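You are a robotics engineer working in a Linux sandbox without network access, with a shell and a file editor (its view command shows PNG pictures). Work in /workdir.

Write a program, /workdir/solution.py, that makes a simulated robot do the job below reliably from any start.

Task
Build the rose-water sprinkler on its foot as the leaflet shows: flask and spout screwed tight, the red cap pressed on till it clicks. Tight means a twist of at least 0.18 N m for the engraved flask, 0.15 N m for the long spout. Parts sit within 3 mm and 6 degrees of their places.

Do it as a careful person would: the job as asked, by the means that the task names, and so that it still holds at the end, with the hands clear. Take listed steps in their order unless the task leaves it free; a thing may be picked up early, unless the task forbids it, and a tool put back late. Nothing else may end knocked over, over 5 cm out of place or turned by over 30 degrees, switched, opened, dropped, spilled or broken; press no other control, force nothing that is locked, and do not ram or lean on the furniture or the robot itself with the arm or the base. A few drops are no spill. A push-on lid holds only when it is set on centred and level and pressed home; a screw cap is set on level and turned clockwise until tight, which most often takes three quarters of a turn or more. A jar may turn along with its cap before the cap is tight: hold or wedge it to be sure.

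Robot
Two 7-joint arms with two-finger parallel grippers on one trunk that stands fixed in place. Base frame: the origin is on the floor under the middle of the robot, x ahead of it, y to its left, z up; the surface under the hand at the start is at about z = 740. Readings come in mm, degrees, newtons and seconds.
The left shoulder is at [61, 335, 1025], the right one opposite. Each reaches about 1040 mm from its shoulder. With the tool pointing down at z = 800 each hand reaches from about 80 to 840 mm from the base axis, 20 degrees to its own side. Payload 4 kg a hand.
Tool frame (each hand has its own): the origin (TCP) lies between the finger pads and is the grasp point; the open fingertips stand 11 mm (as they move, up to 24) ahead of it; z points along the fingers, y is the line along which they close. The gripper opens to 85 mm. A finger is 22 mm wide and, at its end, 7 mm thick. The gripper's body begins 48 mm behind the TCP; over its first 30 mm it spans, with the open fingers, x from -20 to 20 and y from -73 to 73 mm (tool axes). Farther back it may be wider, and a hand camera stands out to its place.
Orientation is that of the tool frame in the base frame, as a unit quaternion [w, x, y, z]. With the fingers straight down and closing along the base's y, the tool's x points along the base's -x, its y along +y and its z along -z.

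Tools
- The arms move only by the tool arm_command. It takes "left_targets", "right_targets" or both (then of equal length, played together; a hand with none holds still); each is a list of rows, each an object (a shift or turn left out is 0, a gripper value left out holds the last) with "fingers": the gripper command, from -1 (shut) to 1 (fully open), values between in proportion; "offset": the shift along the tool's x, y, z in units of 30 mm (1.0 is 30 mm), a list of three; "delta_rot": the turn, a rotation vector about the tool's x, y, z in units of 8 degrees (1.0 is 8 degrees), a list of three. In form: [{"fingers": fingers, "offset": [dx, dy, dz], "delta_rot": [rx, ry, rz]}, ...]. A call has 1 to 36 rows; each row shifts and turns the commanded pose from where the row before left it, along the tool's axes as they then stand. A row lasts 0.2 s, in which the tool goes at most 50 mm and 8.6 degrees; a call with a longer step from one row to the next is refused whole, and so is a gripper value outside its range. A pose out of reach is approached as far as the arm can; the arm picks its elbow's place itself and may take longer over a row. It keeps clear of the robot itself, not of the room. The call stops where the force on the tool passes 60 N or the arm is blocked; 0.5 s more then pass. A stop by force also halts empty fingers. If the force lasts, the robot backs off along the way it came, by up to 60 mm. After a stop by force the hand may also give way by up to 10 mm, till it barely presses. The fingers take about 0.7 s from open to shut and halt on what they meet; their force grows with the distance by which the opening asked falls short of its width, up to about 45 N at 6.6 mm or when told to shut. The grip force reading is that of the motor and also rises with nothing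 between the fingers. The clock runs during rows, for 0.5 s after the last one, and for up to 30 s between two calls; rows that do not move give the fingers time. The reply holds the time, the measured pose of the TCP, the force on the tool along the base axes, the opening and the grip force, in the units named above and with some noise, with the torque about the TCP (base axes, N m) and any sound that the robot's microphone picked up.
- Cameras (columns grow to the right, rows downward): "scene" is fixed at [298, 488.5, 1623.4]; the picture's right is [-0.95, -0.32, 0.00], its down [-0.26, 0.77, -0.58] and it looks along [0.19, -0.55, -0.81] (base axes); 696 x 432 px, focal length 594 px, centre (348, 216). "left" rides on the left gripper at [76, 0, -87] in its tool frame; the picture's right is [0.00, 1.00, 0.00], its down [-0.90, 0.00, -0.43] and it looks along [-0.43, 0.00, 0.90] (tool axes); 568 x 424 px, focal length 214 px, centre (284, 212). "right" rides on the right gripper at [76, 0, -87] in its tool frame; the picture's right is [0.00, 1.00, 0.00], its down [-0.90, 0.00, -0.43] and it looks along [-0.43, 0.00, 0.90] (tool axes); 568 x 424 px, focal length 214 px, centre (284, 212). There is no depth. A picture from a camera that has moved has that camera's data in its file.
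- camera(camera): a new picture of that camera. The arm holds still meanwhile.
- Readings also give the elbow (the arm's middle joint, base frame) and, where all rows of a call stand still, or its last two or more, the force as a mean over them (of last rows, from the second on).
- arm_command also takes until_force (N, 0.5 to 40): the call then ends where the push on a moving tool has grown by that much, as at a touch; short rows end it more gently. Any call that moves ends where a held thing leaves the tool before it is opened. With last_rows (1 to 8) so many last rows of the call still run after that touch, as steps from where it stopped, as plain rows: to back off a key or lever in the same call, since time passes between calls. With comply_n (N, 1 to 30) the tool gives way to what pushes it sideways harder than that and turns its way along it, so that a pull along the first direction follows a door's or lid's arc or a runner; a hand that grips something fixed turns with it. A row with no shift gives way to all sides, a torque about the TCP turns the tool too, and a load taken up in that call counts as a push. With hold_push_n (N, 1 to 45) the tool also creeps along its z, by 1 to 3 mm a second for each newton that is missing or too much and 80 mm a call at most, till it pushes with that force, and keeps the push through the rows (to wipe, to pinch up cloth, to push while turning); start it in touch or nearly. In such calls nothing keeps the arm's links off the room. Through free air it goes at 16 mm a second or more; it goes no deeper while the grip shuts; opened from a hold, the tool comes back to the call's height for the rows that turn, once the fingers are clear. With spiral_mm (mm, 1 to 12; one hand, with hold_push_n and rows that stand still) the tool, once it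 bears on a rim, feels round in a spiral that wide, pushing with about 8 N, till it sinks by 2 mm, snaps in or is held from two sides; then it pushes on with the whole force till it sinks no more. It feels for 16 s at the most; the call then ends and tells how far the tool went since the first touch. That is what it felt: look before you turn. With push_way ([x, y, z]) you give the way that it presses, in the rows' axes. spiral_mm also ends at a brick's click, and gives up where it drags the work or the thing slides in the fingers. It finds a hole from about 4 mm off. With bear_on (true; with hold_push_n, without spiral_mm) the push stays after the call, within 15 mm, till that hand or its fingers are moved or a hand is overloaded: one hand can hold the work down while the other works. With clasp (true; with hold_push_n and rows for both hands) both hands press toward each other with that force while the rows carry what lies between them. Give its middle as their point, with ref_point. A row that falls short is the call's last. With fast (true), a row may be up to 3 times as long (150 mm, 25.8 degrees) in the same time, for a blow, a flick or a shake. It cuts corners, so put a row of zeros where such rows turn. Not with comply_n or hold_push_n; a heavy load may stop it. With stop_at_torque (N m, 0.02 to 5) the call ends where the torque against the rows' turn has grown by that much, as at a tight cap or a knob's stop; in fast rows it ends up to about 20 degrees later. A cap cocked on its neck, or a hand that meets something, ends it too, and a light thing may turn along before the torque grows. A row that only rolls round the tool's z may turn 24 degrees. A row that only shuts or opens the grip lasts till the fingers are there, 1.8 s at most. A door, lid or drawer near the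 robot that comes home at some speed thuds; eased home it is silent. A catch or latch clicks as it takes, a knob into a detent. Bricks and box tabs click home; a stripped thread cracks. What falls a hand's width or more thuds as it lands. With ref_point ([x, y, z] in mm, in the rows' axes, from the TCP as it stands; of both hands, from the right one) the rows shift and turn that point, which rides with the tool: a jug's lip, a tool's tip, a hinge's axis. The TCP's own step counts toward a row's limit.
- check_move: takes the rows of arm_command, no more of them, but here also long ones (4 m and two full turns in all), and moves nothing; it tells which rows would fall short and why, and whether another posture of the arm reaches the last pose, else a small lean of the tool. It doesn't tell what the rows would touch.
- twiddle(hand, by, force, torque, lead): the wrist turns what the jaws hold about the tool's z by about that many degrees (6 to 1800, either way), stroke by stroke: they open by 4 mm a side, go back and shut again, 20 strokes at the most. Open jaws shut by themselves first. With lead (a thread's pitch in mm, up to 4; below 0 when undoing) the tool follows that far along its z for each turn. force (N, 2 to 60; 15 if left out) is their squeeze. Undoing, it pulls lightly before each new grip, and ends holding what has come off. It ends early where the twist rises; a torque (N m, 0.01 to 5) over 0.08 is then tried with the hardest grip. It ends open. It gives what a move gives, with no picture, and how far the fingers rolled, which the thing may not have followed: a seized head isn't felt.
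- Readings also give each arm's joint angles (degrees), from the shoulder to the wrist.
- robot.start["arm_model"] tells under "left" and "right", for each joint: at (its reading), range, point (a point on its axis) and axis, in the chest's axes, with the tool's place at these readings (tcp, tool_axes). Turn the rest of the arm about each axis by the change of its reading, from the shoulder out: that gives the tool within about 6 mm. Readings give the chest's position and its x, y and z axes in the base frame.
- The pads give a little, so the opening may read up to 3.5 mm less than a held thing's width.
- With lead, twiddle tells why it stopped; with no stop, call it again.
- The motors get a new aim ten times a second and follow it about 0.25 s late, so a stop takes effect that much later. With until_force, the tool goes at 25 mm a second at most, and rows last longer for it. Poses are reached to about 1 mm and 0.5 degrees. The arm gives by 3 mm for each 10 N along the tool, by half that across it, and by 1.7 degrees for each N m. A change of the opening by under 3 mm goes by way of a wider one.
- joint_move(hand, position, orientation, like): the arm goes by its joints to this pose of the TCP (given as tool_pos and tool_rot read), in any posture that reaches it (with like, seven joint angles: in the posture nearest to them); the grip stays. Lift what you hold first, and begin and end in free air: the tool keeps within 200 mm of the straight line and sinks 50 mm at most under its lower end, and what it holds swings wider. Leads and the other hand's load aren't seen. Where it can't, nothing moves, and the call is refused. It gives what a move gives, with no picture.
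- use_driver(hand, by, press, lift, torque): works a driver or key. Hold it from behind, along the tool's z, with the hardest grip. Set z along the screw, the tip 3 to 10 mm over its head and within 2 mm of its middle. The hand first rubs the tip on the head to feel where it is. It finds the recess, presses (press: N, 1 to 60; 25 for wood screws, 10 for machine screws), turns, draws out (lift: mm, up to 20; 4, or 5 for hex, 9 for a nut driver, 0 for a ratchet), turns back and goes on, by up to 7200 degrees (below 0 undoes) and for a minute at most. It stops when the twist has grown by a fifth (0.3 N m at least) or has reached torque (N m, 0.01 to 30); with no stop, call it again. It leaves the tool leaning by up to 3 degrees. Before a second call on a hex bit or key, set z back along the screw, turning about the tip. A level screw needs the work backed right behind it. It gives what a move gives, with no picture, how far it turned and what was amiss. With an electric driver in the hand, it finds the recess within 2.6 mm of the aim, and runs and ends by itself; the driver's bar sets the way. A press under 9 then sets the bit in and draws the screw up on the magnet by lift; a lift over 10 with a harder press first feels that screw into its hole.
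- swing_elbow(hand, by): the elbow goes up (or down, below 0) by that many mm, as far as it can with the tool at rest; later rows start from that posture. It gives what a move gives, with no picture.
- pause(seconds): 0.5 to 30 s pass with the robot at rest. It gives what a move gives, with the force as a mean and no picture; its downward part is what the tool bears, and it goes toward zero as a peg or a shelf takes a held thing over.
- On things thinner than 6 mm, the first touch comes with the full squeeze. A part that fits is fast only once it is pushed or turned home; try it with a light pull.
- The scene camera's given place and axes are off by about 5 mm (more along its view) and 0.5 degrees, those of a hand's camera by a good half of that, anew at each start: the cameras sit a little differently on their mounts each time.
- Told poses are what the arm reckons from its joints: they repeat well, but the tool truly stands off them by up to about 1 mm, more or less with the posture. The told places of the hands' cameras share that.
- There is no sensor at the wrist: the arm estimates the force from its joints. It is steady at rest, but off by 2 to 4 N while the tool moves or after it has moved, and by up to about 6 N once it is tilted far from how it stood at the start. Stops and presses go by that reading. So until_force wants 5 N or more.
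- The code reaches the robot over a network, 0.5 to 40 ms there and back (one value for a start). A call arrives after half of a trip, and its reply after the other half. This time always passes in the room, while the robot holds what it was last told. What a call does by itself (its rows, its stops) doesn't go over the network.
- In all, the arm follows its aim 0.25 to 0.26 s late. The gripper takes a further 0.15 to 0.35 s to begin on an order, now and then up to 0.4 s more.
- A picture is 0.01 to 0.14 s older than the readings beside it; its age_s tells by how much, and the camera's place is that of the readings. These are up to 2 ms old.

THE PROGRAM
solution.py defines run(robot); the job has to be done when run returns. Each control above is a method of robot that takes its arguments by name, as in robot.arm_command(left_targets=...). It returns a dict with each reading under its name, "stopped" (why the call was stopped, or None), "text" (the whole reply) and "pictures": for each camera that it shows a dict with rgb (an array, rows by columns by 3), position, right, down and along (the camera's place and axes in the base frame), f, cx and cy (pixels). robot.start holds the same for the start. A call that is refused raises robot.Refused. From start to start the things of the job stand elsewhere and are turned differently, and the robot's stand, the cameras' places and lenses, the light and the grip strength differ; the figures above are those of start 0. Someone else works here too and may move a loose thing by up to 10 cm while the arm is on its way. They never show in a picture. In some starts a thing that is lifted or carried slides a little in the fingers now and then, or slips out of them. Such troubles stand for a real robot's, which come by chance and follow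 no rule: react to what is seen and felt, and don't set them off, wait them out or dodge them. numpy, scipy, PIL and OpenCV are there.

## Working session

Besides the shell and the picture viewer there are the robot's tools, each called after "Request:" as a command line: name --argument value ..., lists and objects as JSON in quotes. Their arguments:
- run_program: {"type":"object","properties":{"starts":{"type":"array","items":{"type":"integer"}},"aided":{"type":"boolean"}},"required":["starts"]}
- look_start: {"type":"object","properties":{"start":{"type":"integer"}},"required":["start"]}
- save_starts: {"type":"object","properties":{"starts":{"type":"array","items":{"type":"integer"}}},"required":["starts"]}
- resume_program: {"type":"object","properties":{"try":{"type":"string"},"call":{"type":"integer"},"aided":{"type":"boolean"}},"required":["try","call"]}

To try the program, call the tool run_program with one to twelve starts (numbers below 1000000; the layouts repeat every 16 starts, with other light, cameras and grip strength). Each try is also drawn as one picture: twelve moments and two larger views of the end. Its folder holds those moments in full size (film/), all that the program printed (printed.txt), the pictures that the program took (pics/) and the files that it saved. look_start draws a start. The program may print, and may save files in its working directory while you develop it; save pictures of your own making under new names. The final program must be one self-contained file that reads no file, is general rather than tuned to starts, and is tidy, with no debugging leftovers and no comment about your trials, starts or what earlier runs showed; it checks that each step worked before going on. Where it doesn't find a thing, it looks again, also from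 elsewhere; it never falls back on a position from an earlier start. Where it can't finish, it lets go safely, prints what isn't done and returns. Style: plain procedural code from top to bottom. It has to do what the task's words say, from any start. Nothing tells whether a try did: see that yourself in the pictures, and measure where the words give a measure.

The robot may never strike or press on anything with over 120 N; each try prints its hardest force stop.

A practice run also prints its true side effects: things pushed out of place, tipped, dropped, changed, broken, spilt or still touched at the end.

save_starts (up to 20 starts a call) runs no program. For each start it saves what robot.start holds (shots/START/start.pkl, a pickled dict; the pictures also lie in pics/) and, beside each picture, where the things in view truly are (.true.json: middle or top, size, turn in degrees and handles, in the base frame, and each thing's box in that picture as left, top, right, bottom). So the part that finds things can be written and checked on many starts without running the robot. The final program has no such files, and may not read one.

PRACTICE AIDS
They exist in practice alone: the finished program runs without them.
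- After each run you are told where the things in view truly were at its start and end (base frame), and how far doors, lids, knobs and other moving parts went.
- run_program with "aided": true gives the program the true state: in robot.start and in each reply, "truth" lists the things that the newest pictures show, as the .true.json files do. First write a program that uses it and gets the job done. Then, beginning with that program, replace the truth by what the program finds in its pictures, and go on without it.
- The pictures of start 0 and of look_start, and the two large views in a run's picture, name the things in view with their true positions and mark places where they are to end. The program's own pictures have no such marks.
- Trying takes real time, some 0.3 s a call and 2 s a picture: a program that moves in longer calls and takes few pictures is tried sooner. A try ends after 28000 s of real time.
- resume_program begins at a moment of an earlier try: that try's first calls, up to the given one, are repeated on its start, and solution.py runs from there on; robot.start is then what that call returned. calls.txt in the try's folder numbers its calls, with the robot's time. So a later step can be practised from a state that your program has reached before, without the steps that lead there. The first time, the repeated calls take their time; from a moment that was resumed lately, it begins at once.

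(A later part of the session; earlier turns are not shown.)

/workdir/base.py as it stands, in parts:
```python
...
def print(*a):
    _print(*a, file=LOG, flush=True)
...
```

```bash
cd /workdir; ls; cat src/a_head.py; cat src/b_kin.py; cat src/dev.py
```

```text
base.py
collect.py
dm.py
ex1.py
ex2.py
ex3.py
ex4.py
ex5.py
ex6.py
ex7.py
mont.py
pics
rect.py
runs
shots
solution.py
src
start0
t_kin.py
tab.py
v
"""Builds the rose-water sprinkler: cup, flask, ring, spout and cap go onto the foot in turn.

Lengths are in mm, angles in degrees, places in the base frame unless said otherwise.
"""
from types import SimpleNamespace

import cv2
import numpy as np
from scipy.optimize import least_squares, minimize
from scipy.spatial.transform import Rotation

HANDS = ("left", "right")
UP = np.array([0.0, 0.0, 1.0])
DOWN = np.diag([-1.0, 1.0, -1.0])
TABLE_Z = 740.0
BOARD_Z = TABLE_Z + 12.0
BOARD_HALF = np.array([120.0, 270.0])


# ---------------------------------------------------------------- geometry and kinematics

def turn(axis, degrees):
    """Rotation matrices about an axis, for one angle or an array of them."""
    return Rotation.from_rotvec(np.radians(np.multiply.outer(degrees, np.asarray(axis, float)))).as_matrix()


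def unit(v):
    return v / np.maximum(np.linalg.norm(v, axis=-1, keepdims=True), 1e-9)


def angle_between(a, b):
    return np.degrees(np.arccos(np.clip(np.sum(a * b, axis=-1), -1, 1)))


def turn_onto(a, b):
    """The least rotation that takes direction a to direction b."""
    return turn(unit(np.cross(a, b) + [1e-7, 0, 0]), angle_between(a, b))


def tool_axes(yaw, pitch=0.0):
    """The tool pointing down, leaned about its closing line by pitch and turned about the vertical by yaw."""
    return turn(UP, yaw) @ turn([0, 1, 0], pitch) @ DOWN


def read_arm(start, hand):
    """Link lengths and joint ranges of one arm."""
    model = start["arm_model"][hand]
    points = start["chest position"] + np.array(model["point"] + [model["tcp"]]) @ np.array(start["chest axes"])
    shoulder = np.array([points[0][0], points[0][1], points[1][2]])
    lengths = np.linalg.norm(np.diff(points[[1, 3, 5, 7]], axis=0), axis=1)
    return SimpleNamespace(shoulder=shoulder, upper=lengths[0], fore=lengths[1], hand=lengths[2],
                           side=np.sign(shoulder[1]), range=np.array(model["range"]))


def forward(arm, joints):
    """Tool places and axes for rows of joint angles."""
    spin, bend = [0, 0, arm.side], [0, 1, 0]
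    upper = turn(spin, -joints[:, 0]) @ turn(bend, joints[:, 1]) @ turn(spin, joints[:, 2])
    fore = upper @ turn(bend, joints[:, 3])
    axes = fore @ turn(spin, joints[:, 4]) @ turn(bend, joints[:, 5]) @ turn(spin, joints[:, 6] + 180)
    return arm.shoulder + arm.upper * upper[..., 2] + arm.fore * fore[..., 2] + arm.hand * axes[..., 2], axes


def spin_bend_spin(m, sign):
    """Angles about z, y and z that make up the rotations m; sign is that of the bend."""
    return np.degrees([np.arctan2(sign * m[:, 1, 2], sign * m[:, 0, 2]), sign * np.arccos(np.clip(m[:, 2, 2], -1, 1)),
                       np.arctan2(sign * m[:, 2, 1], -sign * m[:, 2, 0])])


def postures(arm, places, axes, near=None):
    """The most comfortable joint angles for each tool pose, and their cost (infinite if out of reach)."""
    line = places - arm.hand * axes[..., 2] - arm.shoulder
    span = np.linalg.norm(line, axis=1, keepdims=True)
    along = line / span
    above = unit(UP - along * along[:, 2:])
    outward = arm.side * np.cross(above, along)
    cosine = np.clip((arm.upper ** 2 + span ** 2 - arm.fore ** 2) / (2 * arm.upper * span), -1, 0.9999)
    best, least = np.zeros((len(places), 7)), np.full(len(places), np.inf)
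    for swivel in (-30, -15, 0, 15, 30, 45, 60):
        lift = np.cos(np.radians(swivel)) * above + np.sin(np.radians(swivel)) * outward
        upper = cosine * along + np.sqrt(1 - cosine ** 2) * lift
        fore = unit(line - arm.upper * upper)
        hinge = unit(np.cross(upper, fore))
        shoulder = spin_bend_spin(np.stack([np.cross(hinge, upper), hinge, upper], -1), 1)
        wrist_turn = np.stack([np.cross(hinge, fore), hinge, fore], 1) @ axes @ turn(UP, 180.0)
        for sign in (1, -1):
            wrist = spin_bend_spin(wrist_turn, sign)
            joints = np.stack([-arm.side * shoulder[0], shoulder[1], arm.side * shoulder[2], angle_between(upper, fore),
                               arm.side * wrist[0], wrist[1], arm.side * wrist[2]], 1)
            room = np.minimum(joints - arm.range[:, 0], arm.range[:, 1] - joints)
            cost = abs(swivel - 15) / 40 + (np.clip(1 - room / 35, 0, 1) ** 2).sum(1) * 3
            cost += (joints[:, [0, 2, 4]] ** 2).sum(1) / 120 ** 2 + np.clip(1 - abs(joints[:, [1, 5]]) / 25, 0, 1).sum(1)
            if near is not None:
                cost += np.linalg.norm(joints - near, axis=1) / 80
            cost[(room.min(1) < 7) | (joints[:, 3] < 18)] = np.inf
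            better = cost < least
            best[better], least[better] = joints[better], cost[better]
    return best, least


# ---------------------------------------------------------------- keeping clear of things

MAP_CORNER = np.array([100.0, -800.0])
MAP_CELL = 2.0
MAP_SHAPE = (500, 800)
MARGINS = (2, 4, 8, 12, 18, 26)


def tip_reach(width):
    """How far the fingertips stand ahead of the TCP; they swing on links 57 mm long."""
    return 24.3 - 57.15 * (1 - np.sqrt(1 - (width / 114.3 - 0.103) ** 2))


def box_points(x, y, z, step=9.0):
    """Points over the faces of a box, given its three ranges."""
    ticks = [np.linspace(a, b, max(2, int(np.ceil(abs(b - a) / step)) + 1)) for a, b in (x, y, z)]
    grid = np.stack(np.meshgrid(*ticks, indexing="ij"), -1)
    on_face = np.ones(grid.shape[:3], bool)
    on_face[1:-1, 1:-1, 1:-1] = False
    return grid[on_face]


def hand_points(opening, closed_to=None):
    """Points over the hand in the tool frame, each with the height it is to keep above what is under it."""
    closed_to = opening if closed_to is None else closed_to
    tip, half = tip_reach(closed_to), opening / 2
    finger = np.vstack([box_points((-11, 11), (closed_to / 2, half + 7), (tip, tip - 5)),
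                        box_points((-11, 11), (half, half + 13), (tip - 6, tip - 38))])
    links = np.vstack([box_points((-18, 18), (half, half + 30), (tip - 42, -50)),
                       box_points((-20, 20), (0, 58 + 0.18 * opening), (-50, -95))])
    around = np.radians(np.arange(0, 360, 15))
    wrist = [[r * np.cos(a), r * np.sin(a), -z] for z in range(98, 360, 14) for a in around
             for r in [40 if z < 240 else 50]]
    body = np.vstack([links, links * [1, -1, 1], wrist,
                      box_points((66, 99), (-17, 17), (-82, -118)), box_points((40, 66), (-8, 8), (-104, -130)),
                      box_points((-62, -28), (-20, 20), (-82, -121)), box_points((40, 85), (-48, 48), (-143, -172), 13)])
    fingers = np.vstack([finger, finger * [1, -1, 1]])
    return np.vstack([np.c_[fingers, np.full(len(fingers), 0.8)], np.c_[body, np.full(len(body), 6.0)]])


def map_places():
    """The x and y of every cell of the height map."""
    return MAP_CORNER + MAP_CELL * np.moveaxis(np.indices(MAP_SHAPE), 0, -1)


def widened(heights):
    """The height map, widened sideways by each of the margins."""
    sizes = [2 * int(margin / MAP_CELL) + 1 for margin in MARGINS]
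    return [cv2.dilate(heights.astype(np.float32), cv2.getStructuringElement(cv2.MORPH_ELLIPSE, (n, n))) for n in sizes]


def clearance(maps, points, places, axes):
    """For each tool pose, the widest margin that the points keep from all things (0 if none)."""
    result = np.zeros(len(places))
    for first in range(0, len(places), 200):
        batch = slice(first, first + 200)
        world = places[batch, None] + points[:, :3] @ axes[batch].transpose(0, 2, 1)
        cells = np.clip(np.rint((world[..., :2] - MAP_CORNER) / MAP_CELL).astype(int), 0, np.array(MAP_SHAPE) - 1)
        lowest = world[..., 2] - points[:, 3]
        for margin, heights in zip(MARGINS, maps):
            result[batch][(lowest >= heights[cells[..., 0], cells[..., 1]]).all(1)] = margin
    return result


# ---------------------------------------------------------------- moving

def tool_pose(job, hand):
    w, x, y, z = job.now[hand + "_tool_rot"]
    return np.array(job.now[hand + "_tool_pos"], float), Rotation.from_quat([x, y, z, w]).as_matrix()


def send(job, hand, rows, **options):
    """Plays rows on one arm. True if nothing stopped them."""
    job.aim[hand] = None
    for first in range(0, len(rows), 36):
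        job.now = job.robot.arm_command(**{hand + "_targets": rows[first:first + 36]}, **options)
        if job.now["stopped"]:
            return False
    return True


def move(job, hand, place, axes=None, step=40.0, **options):
    """Moves the tool straight to a pose. True if it got there."""
    place0, axes0 = job.aim[hand] or tool_pose(job, hand)
    axes = axes0 if axes is None else axes
    swing = Rotation.from_matrix(axes0.T @ axes).as_rotvec(degrees=True)
    count = int(max(np.linalg.norm(place - place0) / step, np.linalg.norm(swing) / 7)) + 1
    rows = [{"offset": list((place - place0) @ axes0 @ turn(swing, i / count) / count / 30),
             "delta_rot": list(swing / count / 8)} for i in range(count)]
    if not send(job, hand, rows, **options) or np.linalg.norm(tool_pose(job, hand)[0] - place) > 4:
        return False
    job.aim[hand] = (np.array(place, float), axes)
    return True


def set_fingers(job, hand, opening):
    """Sets the opening (0 shuts with full force) and returns the width that the fingers came to."""
    aim = job.aim[hand]
    send(job, hand, [{"fingers": float(np.clip(opening / 42.5 - 1, -1, 1))}])
    job.aim[hand] = aim
    return job.now[hand + "_width"]


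def raised(arm, place, axes, level):
    """The place lifted to a level, and drawn toward the shoulder where the arm would not reach it."""
    place = np.array([place[0], place[1], max(place[2], level)])
    wrist = place - arm.hand * axes[:, 2] - arm.shoulder
    most = np.sqrt(max((arm.upper + arm.fore - 14) ** 2 - wrist[2] ** 2, 0))
    place[:2] -= unit(wrist[:2]) * max(np.linalg.norm(wrist[:2]) - most, 0)
    return place


def travel(job, hand, place, axes, maps, points, joints=None):
    """Takes the tool to a pose in free air, lifting it over what stands between. True if it got there."""
    arm = job.arms[hand]
    place0, axes0 = tool_pose(job, hand)
    joints0 = np.array(job.now[hand + "_joint angles"])
    if joints is None:
        joints = postures(arm, place[None], axes[None], joints0)[0][0]
    share = np.linspace(0, 1, 25)[:, None]
    for level in np.arange(min(place0[2], place[2]), 1130, 25):
        leave = raised(arm, place0, axes0, level) if level > place0[2] + 1 else place0
        arrive = raised(arm, place, axes, level) if level > place[2] + 1 else place
        (first, last), costs = postures(arm, np.array([leave, arrive]), np.array([axes0, axes]), np.array([joints0, joints]))
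        if leave is place0 or not np.isfinite(costs[0]):
            first = joints0
        if not np.isfinite(costs[1]):
            continue
        places, turns = forward(arm, first + share * (last - first))
        places += (1 - share) * (leave - places[0]) + share * (arrive - places[-1])
        if clearance(maps, points + [0, 0, 0, 12], places, turns).min() < 18:
            continue
        if leave is not place0 and not move(job, hand, leave):
            continue
        x, y, z, w = Rotation.from_matrix(axes).as_quat()
        try:
            job.now = job.robot.joint_move(hand=hand, position=arrive.tolist(), orientation=[w, x, y, z], like=last.tolist())
        except job.robot.Refused as refusal:
            log('refused', refusal)  #DEV
            return False
        log('travel', hand, arrive, place, 'want', last, 'got', job.now[hand + '_joint angles'], job.now['time'], job.now['stopped'])  #DEV
        job.aim[hand] = None if job.now["stopped"] else (arrive, axes)
        return not job.now["stopped"] and (arrive is place or move(job, hand, place, axes))
    log('no way', hand, place)  #DEV
    return False

import pickle as _pk, os as _os
np.set_printoptions(precision=1, suppress=True, linewidth=200)
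_LOG = open('log.txt', 'w')
def log(*a):
    print(*a, file=_LOG, flush=True)
_N = [0]
def keep(job, hand, reply, tag):
    _N[0] += 1
    _os.makedirs('data', exist_ok=True)
    pic = reply['pictures'][hand]
    _pk.dump(dict(tag=tag, hand=hand, pic=pic, truth=reply.get('truth'), pose=tool_pose(job, hand), width=job.now[hand + '_width'], time=job.now['time']), open('data/%03d.pkl' % _N[0], 'wb'))
    log('pic', _N[0], hand, tag)
```

```bash
cd /workdir; cat collect.py; cat dm.py; ls runs; ls runs/012_start16 runs/012_start16/data; cat shots/0/pics/*scene*.true.json 2>/dev/null | head -120; ls shots/0 shots/0/pics
```

```text
def true_heights(T, skip=None):
    xy = map_places(); H = np.full(MAP_SHAPE, TABLE_Z)
    F = np.array(T['sprinkler foot'][0]['centre'][:2])
    H[(abs(xy - F) < BOARD_HALF).all(-1)] = BOARD_Z
    H[np.linalg.norm(xy - F, axis=-1) < 54] = 762
    for n, l in T.items():
        for t in l:
            if 'size' not in t: continue
            c = np.array(t['centre'][:2])
            if n == 'sprinkler leaflet':
                a = np.radians(t['yaw']); e = np.array([np.cos(a), np.sin(a)]); f = np.array([-e[1], e[0]])
                d = (xy - c) @ f + 100
                H = np.where((abs((xy - c) @ e) < 215) & (d > 0), np.maximum(H, TABLE_Z + np.minimum(d * 1.96, 270)), H)
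            elif n in ('tumbler', 'long spout', 'engraved flask', 'red cap', 'blue ring', 'fluted cup', 'sprinkler foot') and n != skip:
                m = np.linalg.norm(xy - c, axis=-1) < t['size'][0] / 2 + (15 if t['tilt'] > 50 else 0)
                H[m] = np.maximum(H[m], t['foot_top_z'][1])
    return H
def run(robot):
    job = SimpleNamespace(robot=robot, now=robot.start, aim=dict.fromkeys(HANDS), arms={h: read_arm(robot.start, h) for h in HANDS})
    T = {}
    def upd(tr):
        N = {}
        for t in tr: N.setdefault(t['name'], []).append(t)
        for n in N:
            if n != 'tumbler' or len(N[n]) >= len(T.get(n, [])): T[n] = N[n]
    upd(robot.start['truth'])
    def snap(h, tag):
        r = robot.camera(camera=h); keep(job, h, r, tag); upd(r['truth'])
    for h in HANDS: keep(job, h, robot.start, 'start')
    F = np.array(T['sprinkler foot'][0]['centre']); F[2] = 0
    pts = hand_points(85)
    def go(h, p, R):
        return travel(job, h, np.array(p, float), R, widened(true_heights(T)), pts)
    def park(h):
        s = job.arms[h].side
        go(h, [330, s * 470, 1020], tool_axes(s * 60))
    for h in HANDS:
        s = job.arms[h].side
        go(h, F + [10, s * 170, 1020], tool_axes(0, -4)); snap(h, 'survey')
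    park('left')
    done = set()
    for h in ('right', 'left'):
        arm = job.arms[h]; s = arm.side
        for yaw, z in [(20, 985), (20, 885), (140, 885), (260, 885)]:
            R = tool_axes(s * yaw)
            go(h, F + [0, 0, z], R); snap(h, 'foot')
        for n in ('fluted cup', 'engraved flask', 'blue ring', 'red cap', 'long spout'):
            c = np.array(T[n][0]['centre'])
            if n in done or (h == 'right' and c[1] > 0): continue
            done.add(n)
            used = []
            for k, ups in enumerate([(110, 140), (70, 90, 110), (25, 40)]):
                if k == 2 and n == 'long spout': continue
                maps = widened(true_heights(T))
                c = np.array(T[n][0]['centre']); top = T[n][0]['foot_top_z'][1]
                C = [(y, u, b) for y in range(0, 360, 15) for u in ups for b in ((0,) if k == 2 else (25,))]
                R = np.array([tool_axes(y) for y, u, b in C])
                P = np.array([[c[0], c[1], (top if k == 2 else min(top, c[2] + 20)) + u] for y, u, b in C]) - R[:, :, 0] * np.array([[b] for y, u, b in C])
                q, cost = postures(arm, P, R, np.array(job.now[h + '_joint angles']))
                cl = clearance(maps, pts, P, R)
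                cost = cost + np.where(cl < 12, np.inf, 0) + np.array([u / 20 for y, u, b in C])
                for y0 in used[-1:]:
                    cost += np.array([max(0, 110 - abs((y - y0 + 180) % 360 - 180)) / 10 for y, u, b in C])
                i = np.argmin(cost)
                if not np.isfinite(cost[i]):
                    log('no view', n, k); continue
                used.append(C[i][0])
                if travel(job, h, P[i], R[i], maps, pts, q[i]): snap(h, n)
        park(h)
import sys,pickle,cv2,numpy as np,glob
# dm.py out cols scale run idx...
out,cols,sc,run=sys.argv[1],int(sys.argv[2]),float(sys.argv[3]),sys.argv[4]
ims=[]
for i in sys.argv[5:]:
    d=pickle.load(open(glob.glob(f'runs/{run}*/data/%03d.pkl'%int(i))[0],'rb'))
    im=cv2.resize(d['pic']['rgb'][:370,:,::-1],None,fx=sc,fy=sc,interpolation=cv2.INTER_AREA if sc<1 else cv2.INTER_CUBIC)
    cv2.putText(im,f"{i} {d['hand']} {d['tag']}",(3,12),0,.45,(0,255,255),1);ims.append(im)
while len(ims)%cols: ims.append(ims[0]*0)
cv2.imwrite(out,np.vstack([np.hstack(ims[i:i+cols]) for i in range(0,len(ims),cols)]))
002_start0
003_start0
004_start15
005_start9
006_start9
007_start9
008_start9
009_start9
010_start9
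011_start18
011_start24
012_start16
012_start17
012_start19
012_start20
012_start21
012_start22
012_start23
012_start27
012_start28
012_start29
012_start30
012_start31
runs/012_start16:
calls.txt
data
film
film.png
log.txt
pics
printed.txt
solution.py

runs/012_start16/data:
001.pkl
002.pkl
003.pkl
004.pkl
005.pkl
006.pkl
007.pkl
008.pkl
009.pkl
010.pkl
011.pkl
012.pkl
013.pkl
014.pkl
015.pkl
016.pkl
017.pkl
018.pkl
019.pkl
020.pkl
021.pkl
022.pkl
023.pkl
024.pkl
025.pkl
026.pkl
{"time_s": 0.0, "things": [{"name": "fluted cup", "centre": [458.0, -109.0, 758.0], "size": [45.0, 45.0, 12.0], "yaw": -166.0, "tilt": 0, "foot_top_z": [752.0, 764.0], "box": [358, 214, 383, 236]}, {"name": "blue ring", "centre": [350.0, 29.0, 746.0], "size": [30.0, 30.0, 12.0], "yaw": -165.0, "tilt": 0, "foot_top_z": [740.0, 752.0], "box": [399, 303, 418, 322]}, {"name": "engraved flask", "centre": [455.0, 191.0, 792.0], "size": [58.0, 58.0, 81.0], "yaw": -103.0, "tilt": 0, "foot_top_z": [752.0, 833.0], "box": [292, 353, 331, 395]}, {"name": "long spout", "centre": [565.0, -170.0, 806.0], "size": [26.0, 26.0, 108.0], "yaw": -90.0, "tilt": 0, "foot_top_z": [752.0, 860.0]}, {"name": "red cap", "centre": [419.0, 45.0, 764.0], "size": [25.0, 25.0, 24.0], "yaw": -128.0, "tilt": 0, "foot_top_z": [752.0, 776.0], "box": [357, 295, 373, 312]}, {"name": "tumbler", "centre": [575.0, -382.0, 769.0], "size": [49.0, 47.0, 58.0], "yaw": -90.0, "tilt": 0, "foot_top_z": [740.0, 798.0], "box": [363, 89, 369, 112]}, {"name": "tumbler", "centre": [656.0, -382.0, 769.0], "size": [49.0, 47.0, 58.0], "yaw": -90.0, "tilt": 0, "foot_top_z": [740.0, 798.0]}, {"name": "sprinkler foot", "centre": [515.0, -20.0, 779.0], "size": [58.0, 67.0, 55.0], "yaw": -90.0, "tilt": 0, "foot_top_z": [752.0, 807.0], "box": [316, 240, 342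, 272]}, {"name": "tumbler", "centre": [575.0, -463.0, 769.0], "size": [49.0, 47.0, 58.0], "yaw": -90.0, "tilt": 0, "foot_top_z": [740.0, 798.0], "box": [363, 64, 378, 98]}, {"name": "red work board", "centre": [515.0, -20.0, 751.0], "size": [540.0, 240.0, 22.0], "yaw": -90.0, "tilt": 0, "foot_top_z": [740.0, 762.0], "box": [189, 158, 429, 432]}, {"name": "tumbler", "centre": [656.0, -463.0, 769.0], "size": [49.0, 47.0, 58.0], "yaw": -90.0, "tilt": 0, "foot_top_z": [740.0, 798.0]}, {"name": "tumbler", "centre": [575.0, -544.0, 769.0], "size": [49.0, 47.0, 58.0], "yaw": -90.0, "tilt": 0, "foot_top_z": [740.0, 798.0]}, {"name": "tumbler", "centre": [656.0, -544.0, 769.0], "size": [49.0, 47.0, 58.0], "yaw": -90.0, "tilt": 0, "foot_top_z": [740.0, 798.0]}, {"name": "sprinkler leaflet", "centre": [845.0, -78.0, 873.0], "size": [420.0, 193.0, 265.0], "yaw": -89.0, "tilt": 0, "foot_top_z": [740.0, 1005.0], "box": [17, 2, 262, 297]}]}shots/0:
pics
start.pkl

shots/0/pics:
000_left.json
000_left.png
000_left.true.json
000_right.json
000_right.png
000_right.true.json
000_scene.json
000_scene.png
000_scene.true.json
```

```bash
cd /workdir; python3 dm.py v/a.png 3 1 012_start16 1 2 3 4 5 6 7 8 9; grep pic runs/012_start16/log.txt | tr '\n' ';'
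```

```text
pic 1 left start;pic 2 right start;pic 3 left survey;pic 4 right survey;pic 5 right foot;pic 6 right foot;pic 7 right foot;pic 8 right foot;pic 9 right fluted cup;pic 10 right fluted cup;pic 11 right fluted cup;pic 12 right long spout;pic 13 right long spout;pic 14 left foot;pic 15 left foot;pic 16 left foot;pic 17 left foot;pic 18 left engraved flask;pic 19 left engraved flask;pic 20 left engraved flask;pic 21 left blue ring;pic 22 left blue ring;pic 23 left blue ring;pic 24 left red cap;pic 25 left red cap;pic 26 left red cap;
```

View /workdir/v/a.png

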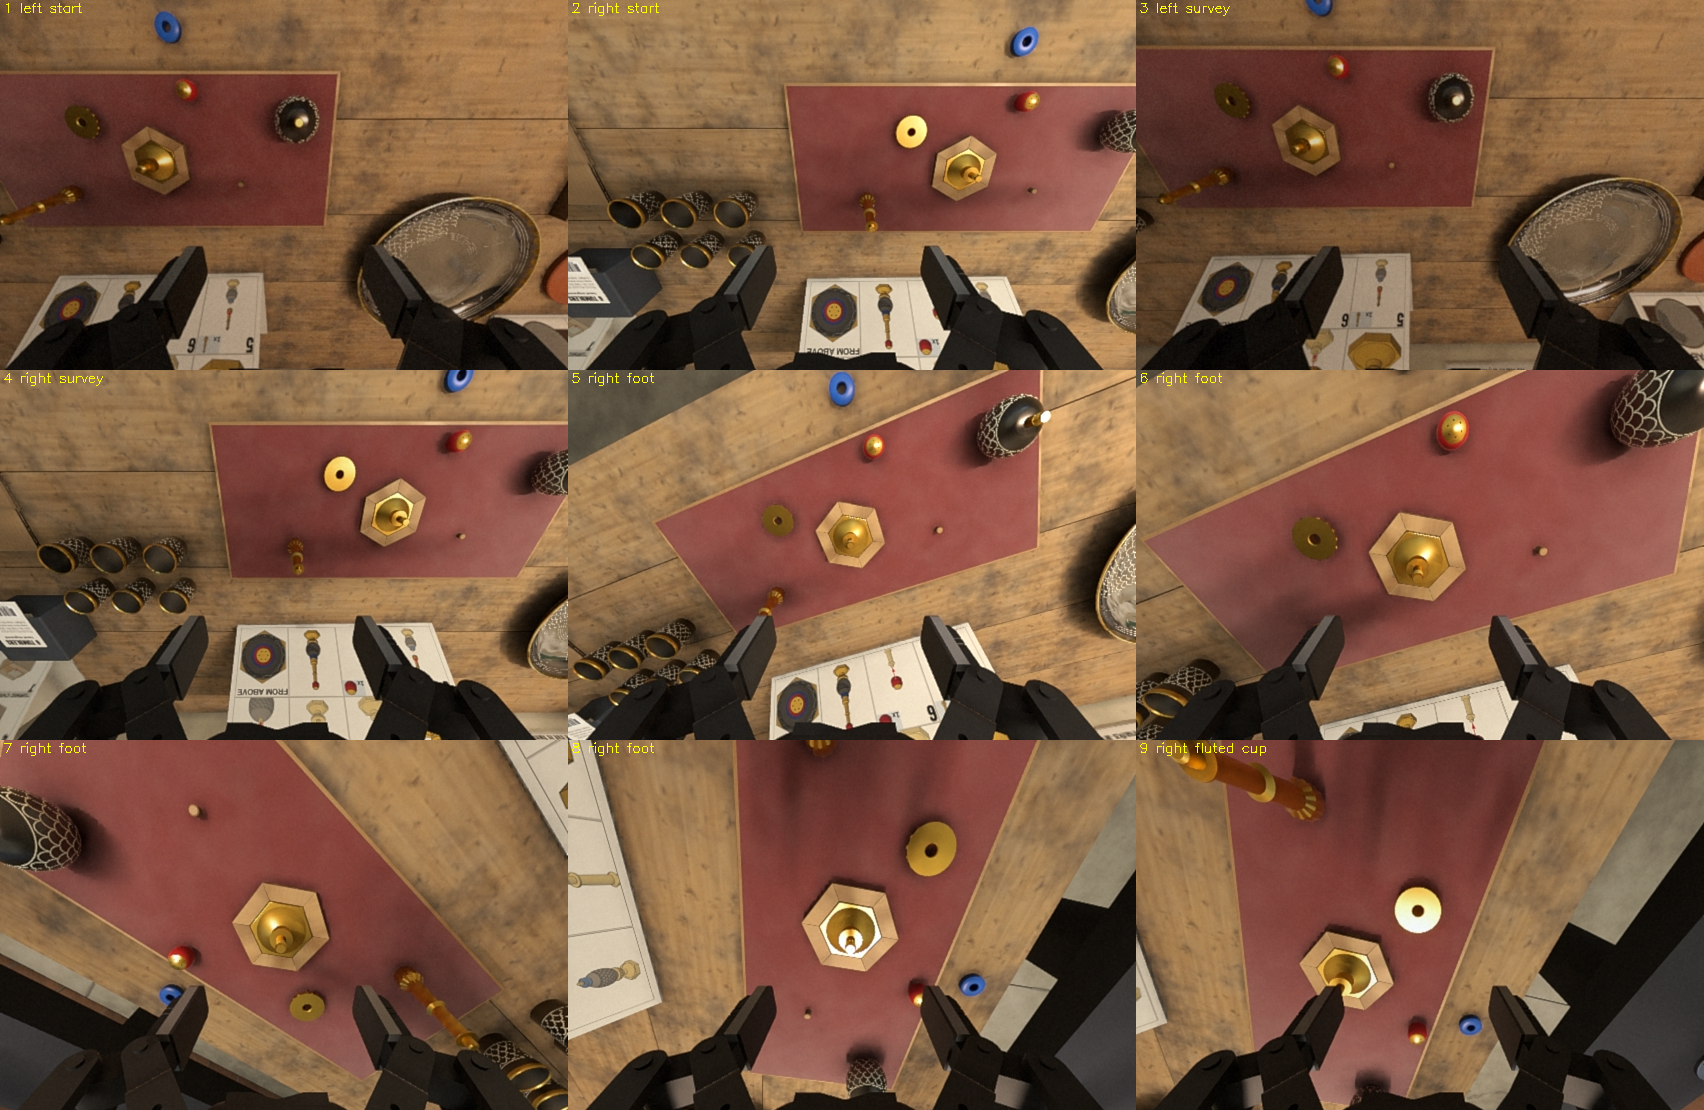

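```bash
cd /workdir; cat > lsd.py <<'E'
import pickle,glob,sys
for r in sorted(glob.glob('runs/01[12]_start*')):
    out=[]
    for f in sorted(glob.glob(r+'/data/*.pkl')):
        d=pickle.load(open(f,'rb'))
        if d['tag'] not in('start','survey','foot'): out.append(f[-6:-4]+d['hand'][0]+':'+d['tag'].split()[-1][:3])
    print(r[5:],' '.join(out))
E
python3 lsd.py; python3 dm.py v/a.png 3 1 012_start16 10 11 12 13 18 19 20 22 23 24 25 26
```

```text
011_start18 09r:rin 10r:rin 11r:rin 12r:cap 13r:cap 14r:cap 15r:spo 16r:spo 21l:cup 22l:cup 23l:cup 24l:fla 25l:fla 26l:fla
011_start24 09r:rin 10r:rin 11r:rin 12r:spo 13r:spo 18l:cup 19l:cup 20l:cup 21l:fla 22l:fla 23l:fla 24l:cap 25l:cap 26l:cap
012_start16 09r:cup 10r:cup 11r:cup 12r:spo 13r:spo 18l:fla 19l:fla 20l:fla 21l:rin 22l:rin 23l:rin 24l:cap 25l:cap 26l:cap
012_start17 09r:rin 10r:rin 11r:rin 12r:cap 13r:cap 14r:cap 15r:spo 16r:spo 21l:cup 22l:cup 23l:cup 24l:fla 25l:fla 26l:fla
012_start19 09r:cup 10r:cup 11r:cup 12r:cap 13r:cap 14r:cap 15r:spo 16r:spo 21l:fla 22l:fla 23l:fla 24l:rin 25l:rin 26l:rin
012_start20 09r:cup 10r:cup 11r:cup 12r:rin 13r:rin 14r:rin 15r:cap 16r:cap 17r:cap 18r:spo 19r:spo 24l:fla 25l:fla 26l:fla
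012_start21 09r:rin 10r:rin 11r:rin 12r:cap 13r:cap 14r:cap 15r:spo 16r:spo 21l:cup 22l:cup 23l:cup 24l:fla 25l:fla 26l:fla
012_start22 09r:fla 10r:fla 11r:rin 12r:rin 13r:rin 14r:cap 15r:cap 16r:cap 17r:spo 18r:spo 23l:cup 24l:cup 25l:cup
012_start23 09r:fla 10r:fla 11r:fla 12r:rin 13r:rin 14r:rin 15r:cap 16r:cap 17r:cap 18r:spo 19r:spo 24l:cup 25l:cup 26l:cup
012_start27 09r:cup 10r:cup 11r:cup 12r:rin 13r:rin 14r:rin 15r:cap 16r:cap 17r:cap 18r:spo 19r:spo 24l:fla 25l:fla 26l:fla
012_start28 09r:fla 10r:fla 11r:fla 12r:rin 13r:rin 14r:rin 15r:cap 16r:cap 17r:cap 18r:spo 19r:spo 24l:cup 25l:cup 26l:cup
012_start29 09r:cup 10r:cup 11r:cup 12r:rin 13r:rin 14r:rin 15r:spo 16r:spo 21l:fla 22l:fla 23l:fla 24l:cap 25l:cap 26l:cap
012_start30 09r:rin 10r:rin 11r:rin 12r:cap 13r:cap 14r:cap 15r:spo 16r:spo 21l:cup 22l:cup 23l:cup 24l:fla 25l:fla 26l:fla
012_start31 09r:rin 10r:rin 11r:rin 12r:cap 13r:cap 14r:cap 15r:spo 16r:spo 21l:cup 22l:cup 23l:cup 24l:fla 25l:fla 26l:fla
```

View /workdir/v/a.png

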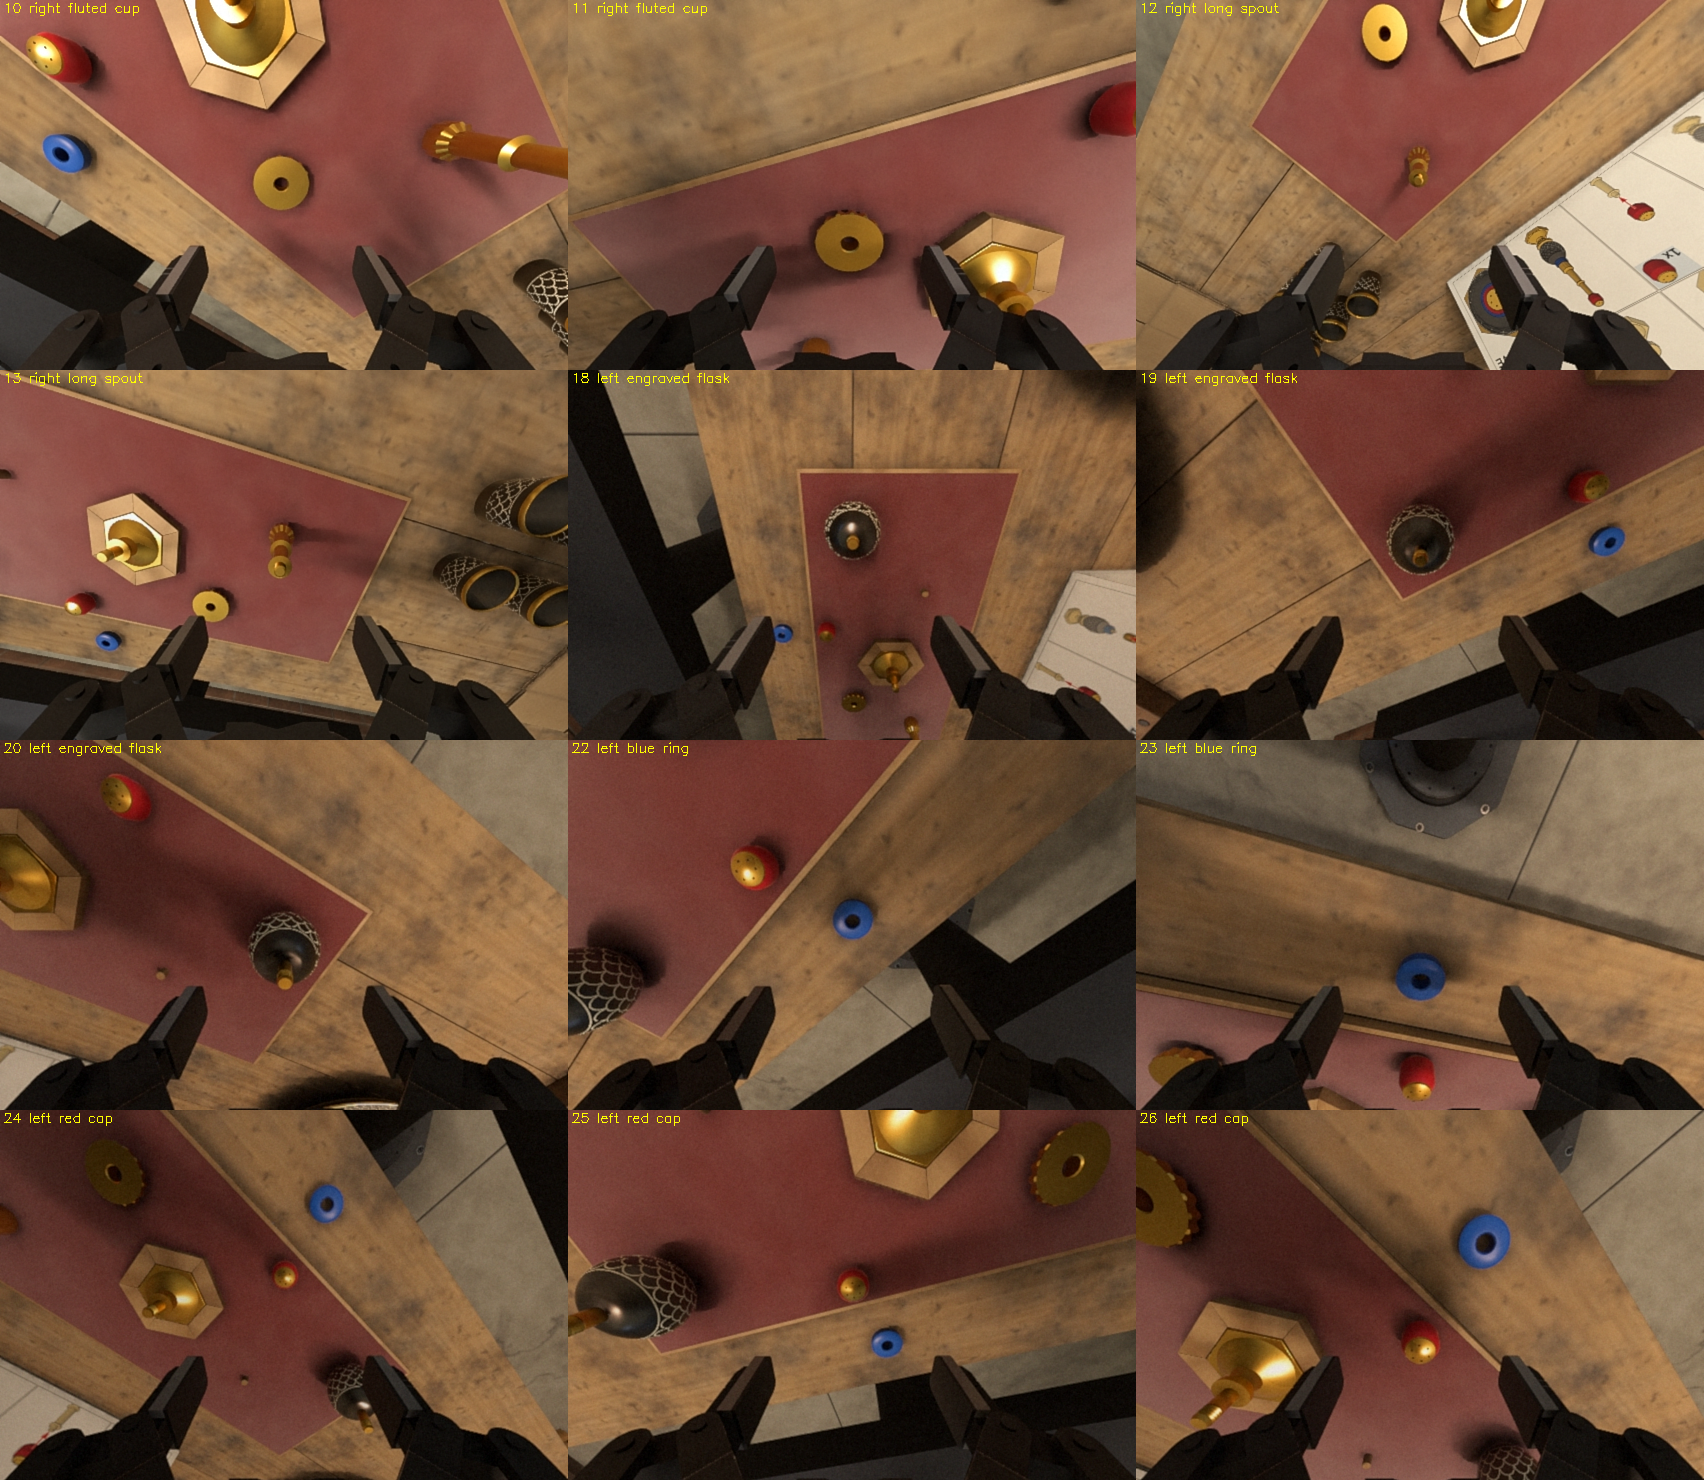

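```bash
cd /workdir; cat > crop.py <<'E'
import sys,pickle,cv2,numpy as np,glob
# crop.py out cols size run:idx ...  (crop round the tagged part)
out,cols,half=sys.argv[1],int(sys.argv[2]),int(sys.argv[3])
ims=[]
for a in sys.argv[4:]:
    run,idx=a.split(':')
    for i in idx.split(','):
        d=pickle.load(open(glob.glob(f'runs/01[12]_start{run}/data/%03d.pkl'%int(i))[0],'rb'))
        p=d['pic']; t=[t for t in d['truth'] if t['name']==d['tag']]
        if t:
            v=np.array(t[0]['centre'])-p['position']; z=v@p['along']; u=p['cx']+p['f']*(v@p['right'])/z; w=p['cy']+p['f']*(v@p['down'])/z
        else: u,w=284,180
        s=280/(2*half)
        M=np.array([[s,0,140-s*u],[0,s,140-s*w]])
        im=cv2.warpAffine(p['rgb'][:,:,::-1],M,(280,280),flags=cv2.INTER_CUBIC)
        cv2.putText(im,f"{run}:{i} t{t[0]['tilt'] if t else ''}",(3,12),0,.45,(0,255,255),1);ims.append(im)
while len(ims)%cols: ims.append(ims[0]*0)
cv2.imwrite(out,np.vstack([np.hstack(ims[i:i+cols]) for i in range(0,len(ims),cols)]))
E
python3 crop.py v/a.png 6 70 18:24,25,26,12,13,14 24:9,10,11,21,22,23 28:24,25,26 21:24,25,26 23:9,10,11 20:15,16,17 27:15,16,17 30:21,22,23
```

```text
(no output)
```

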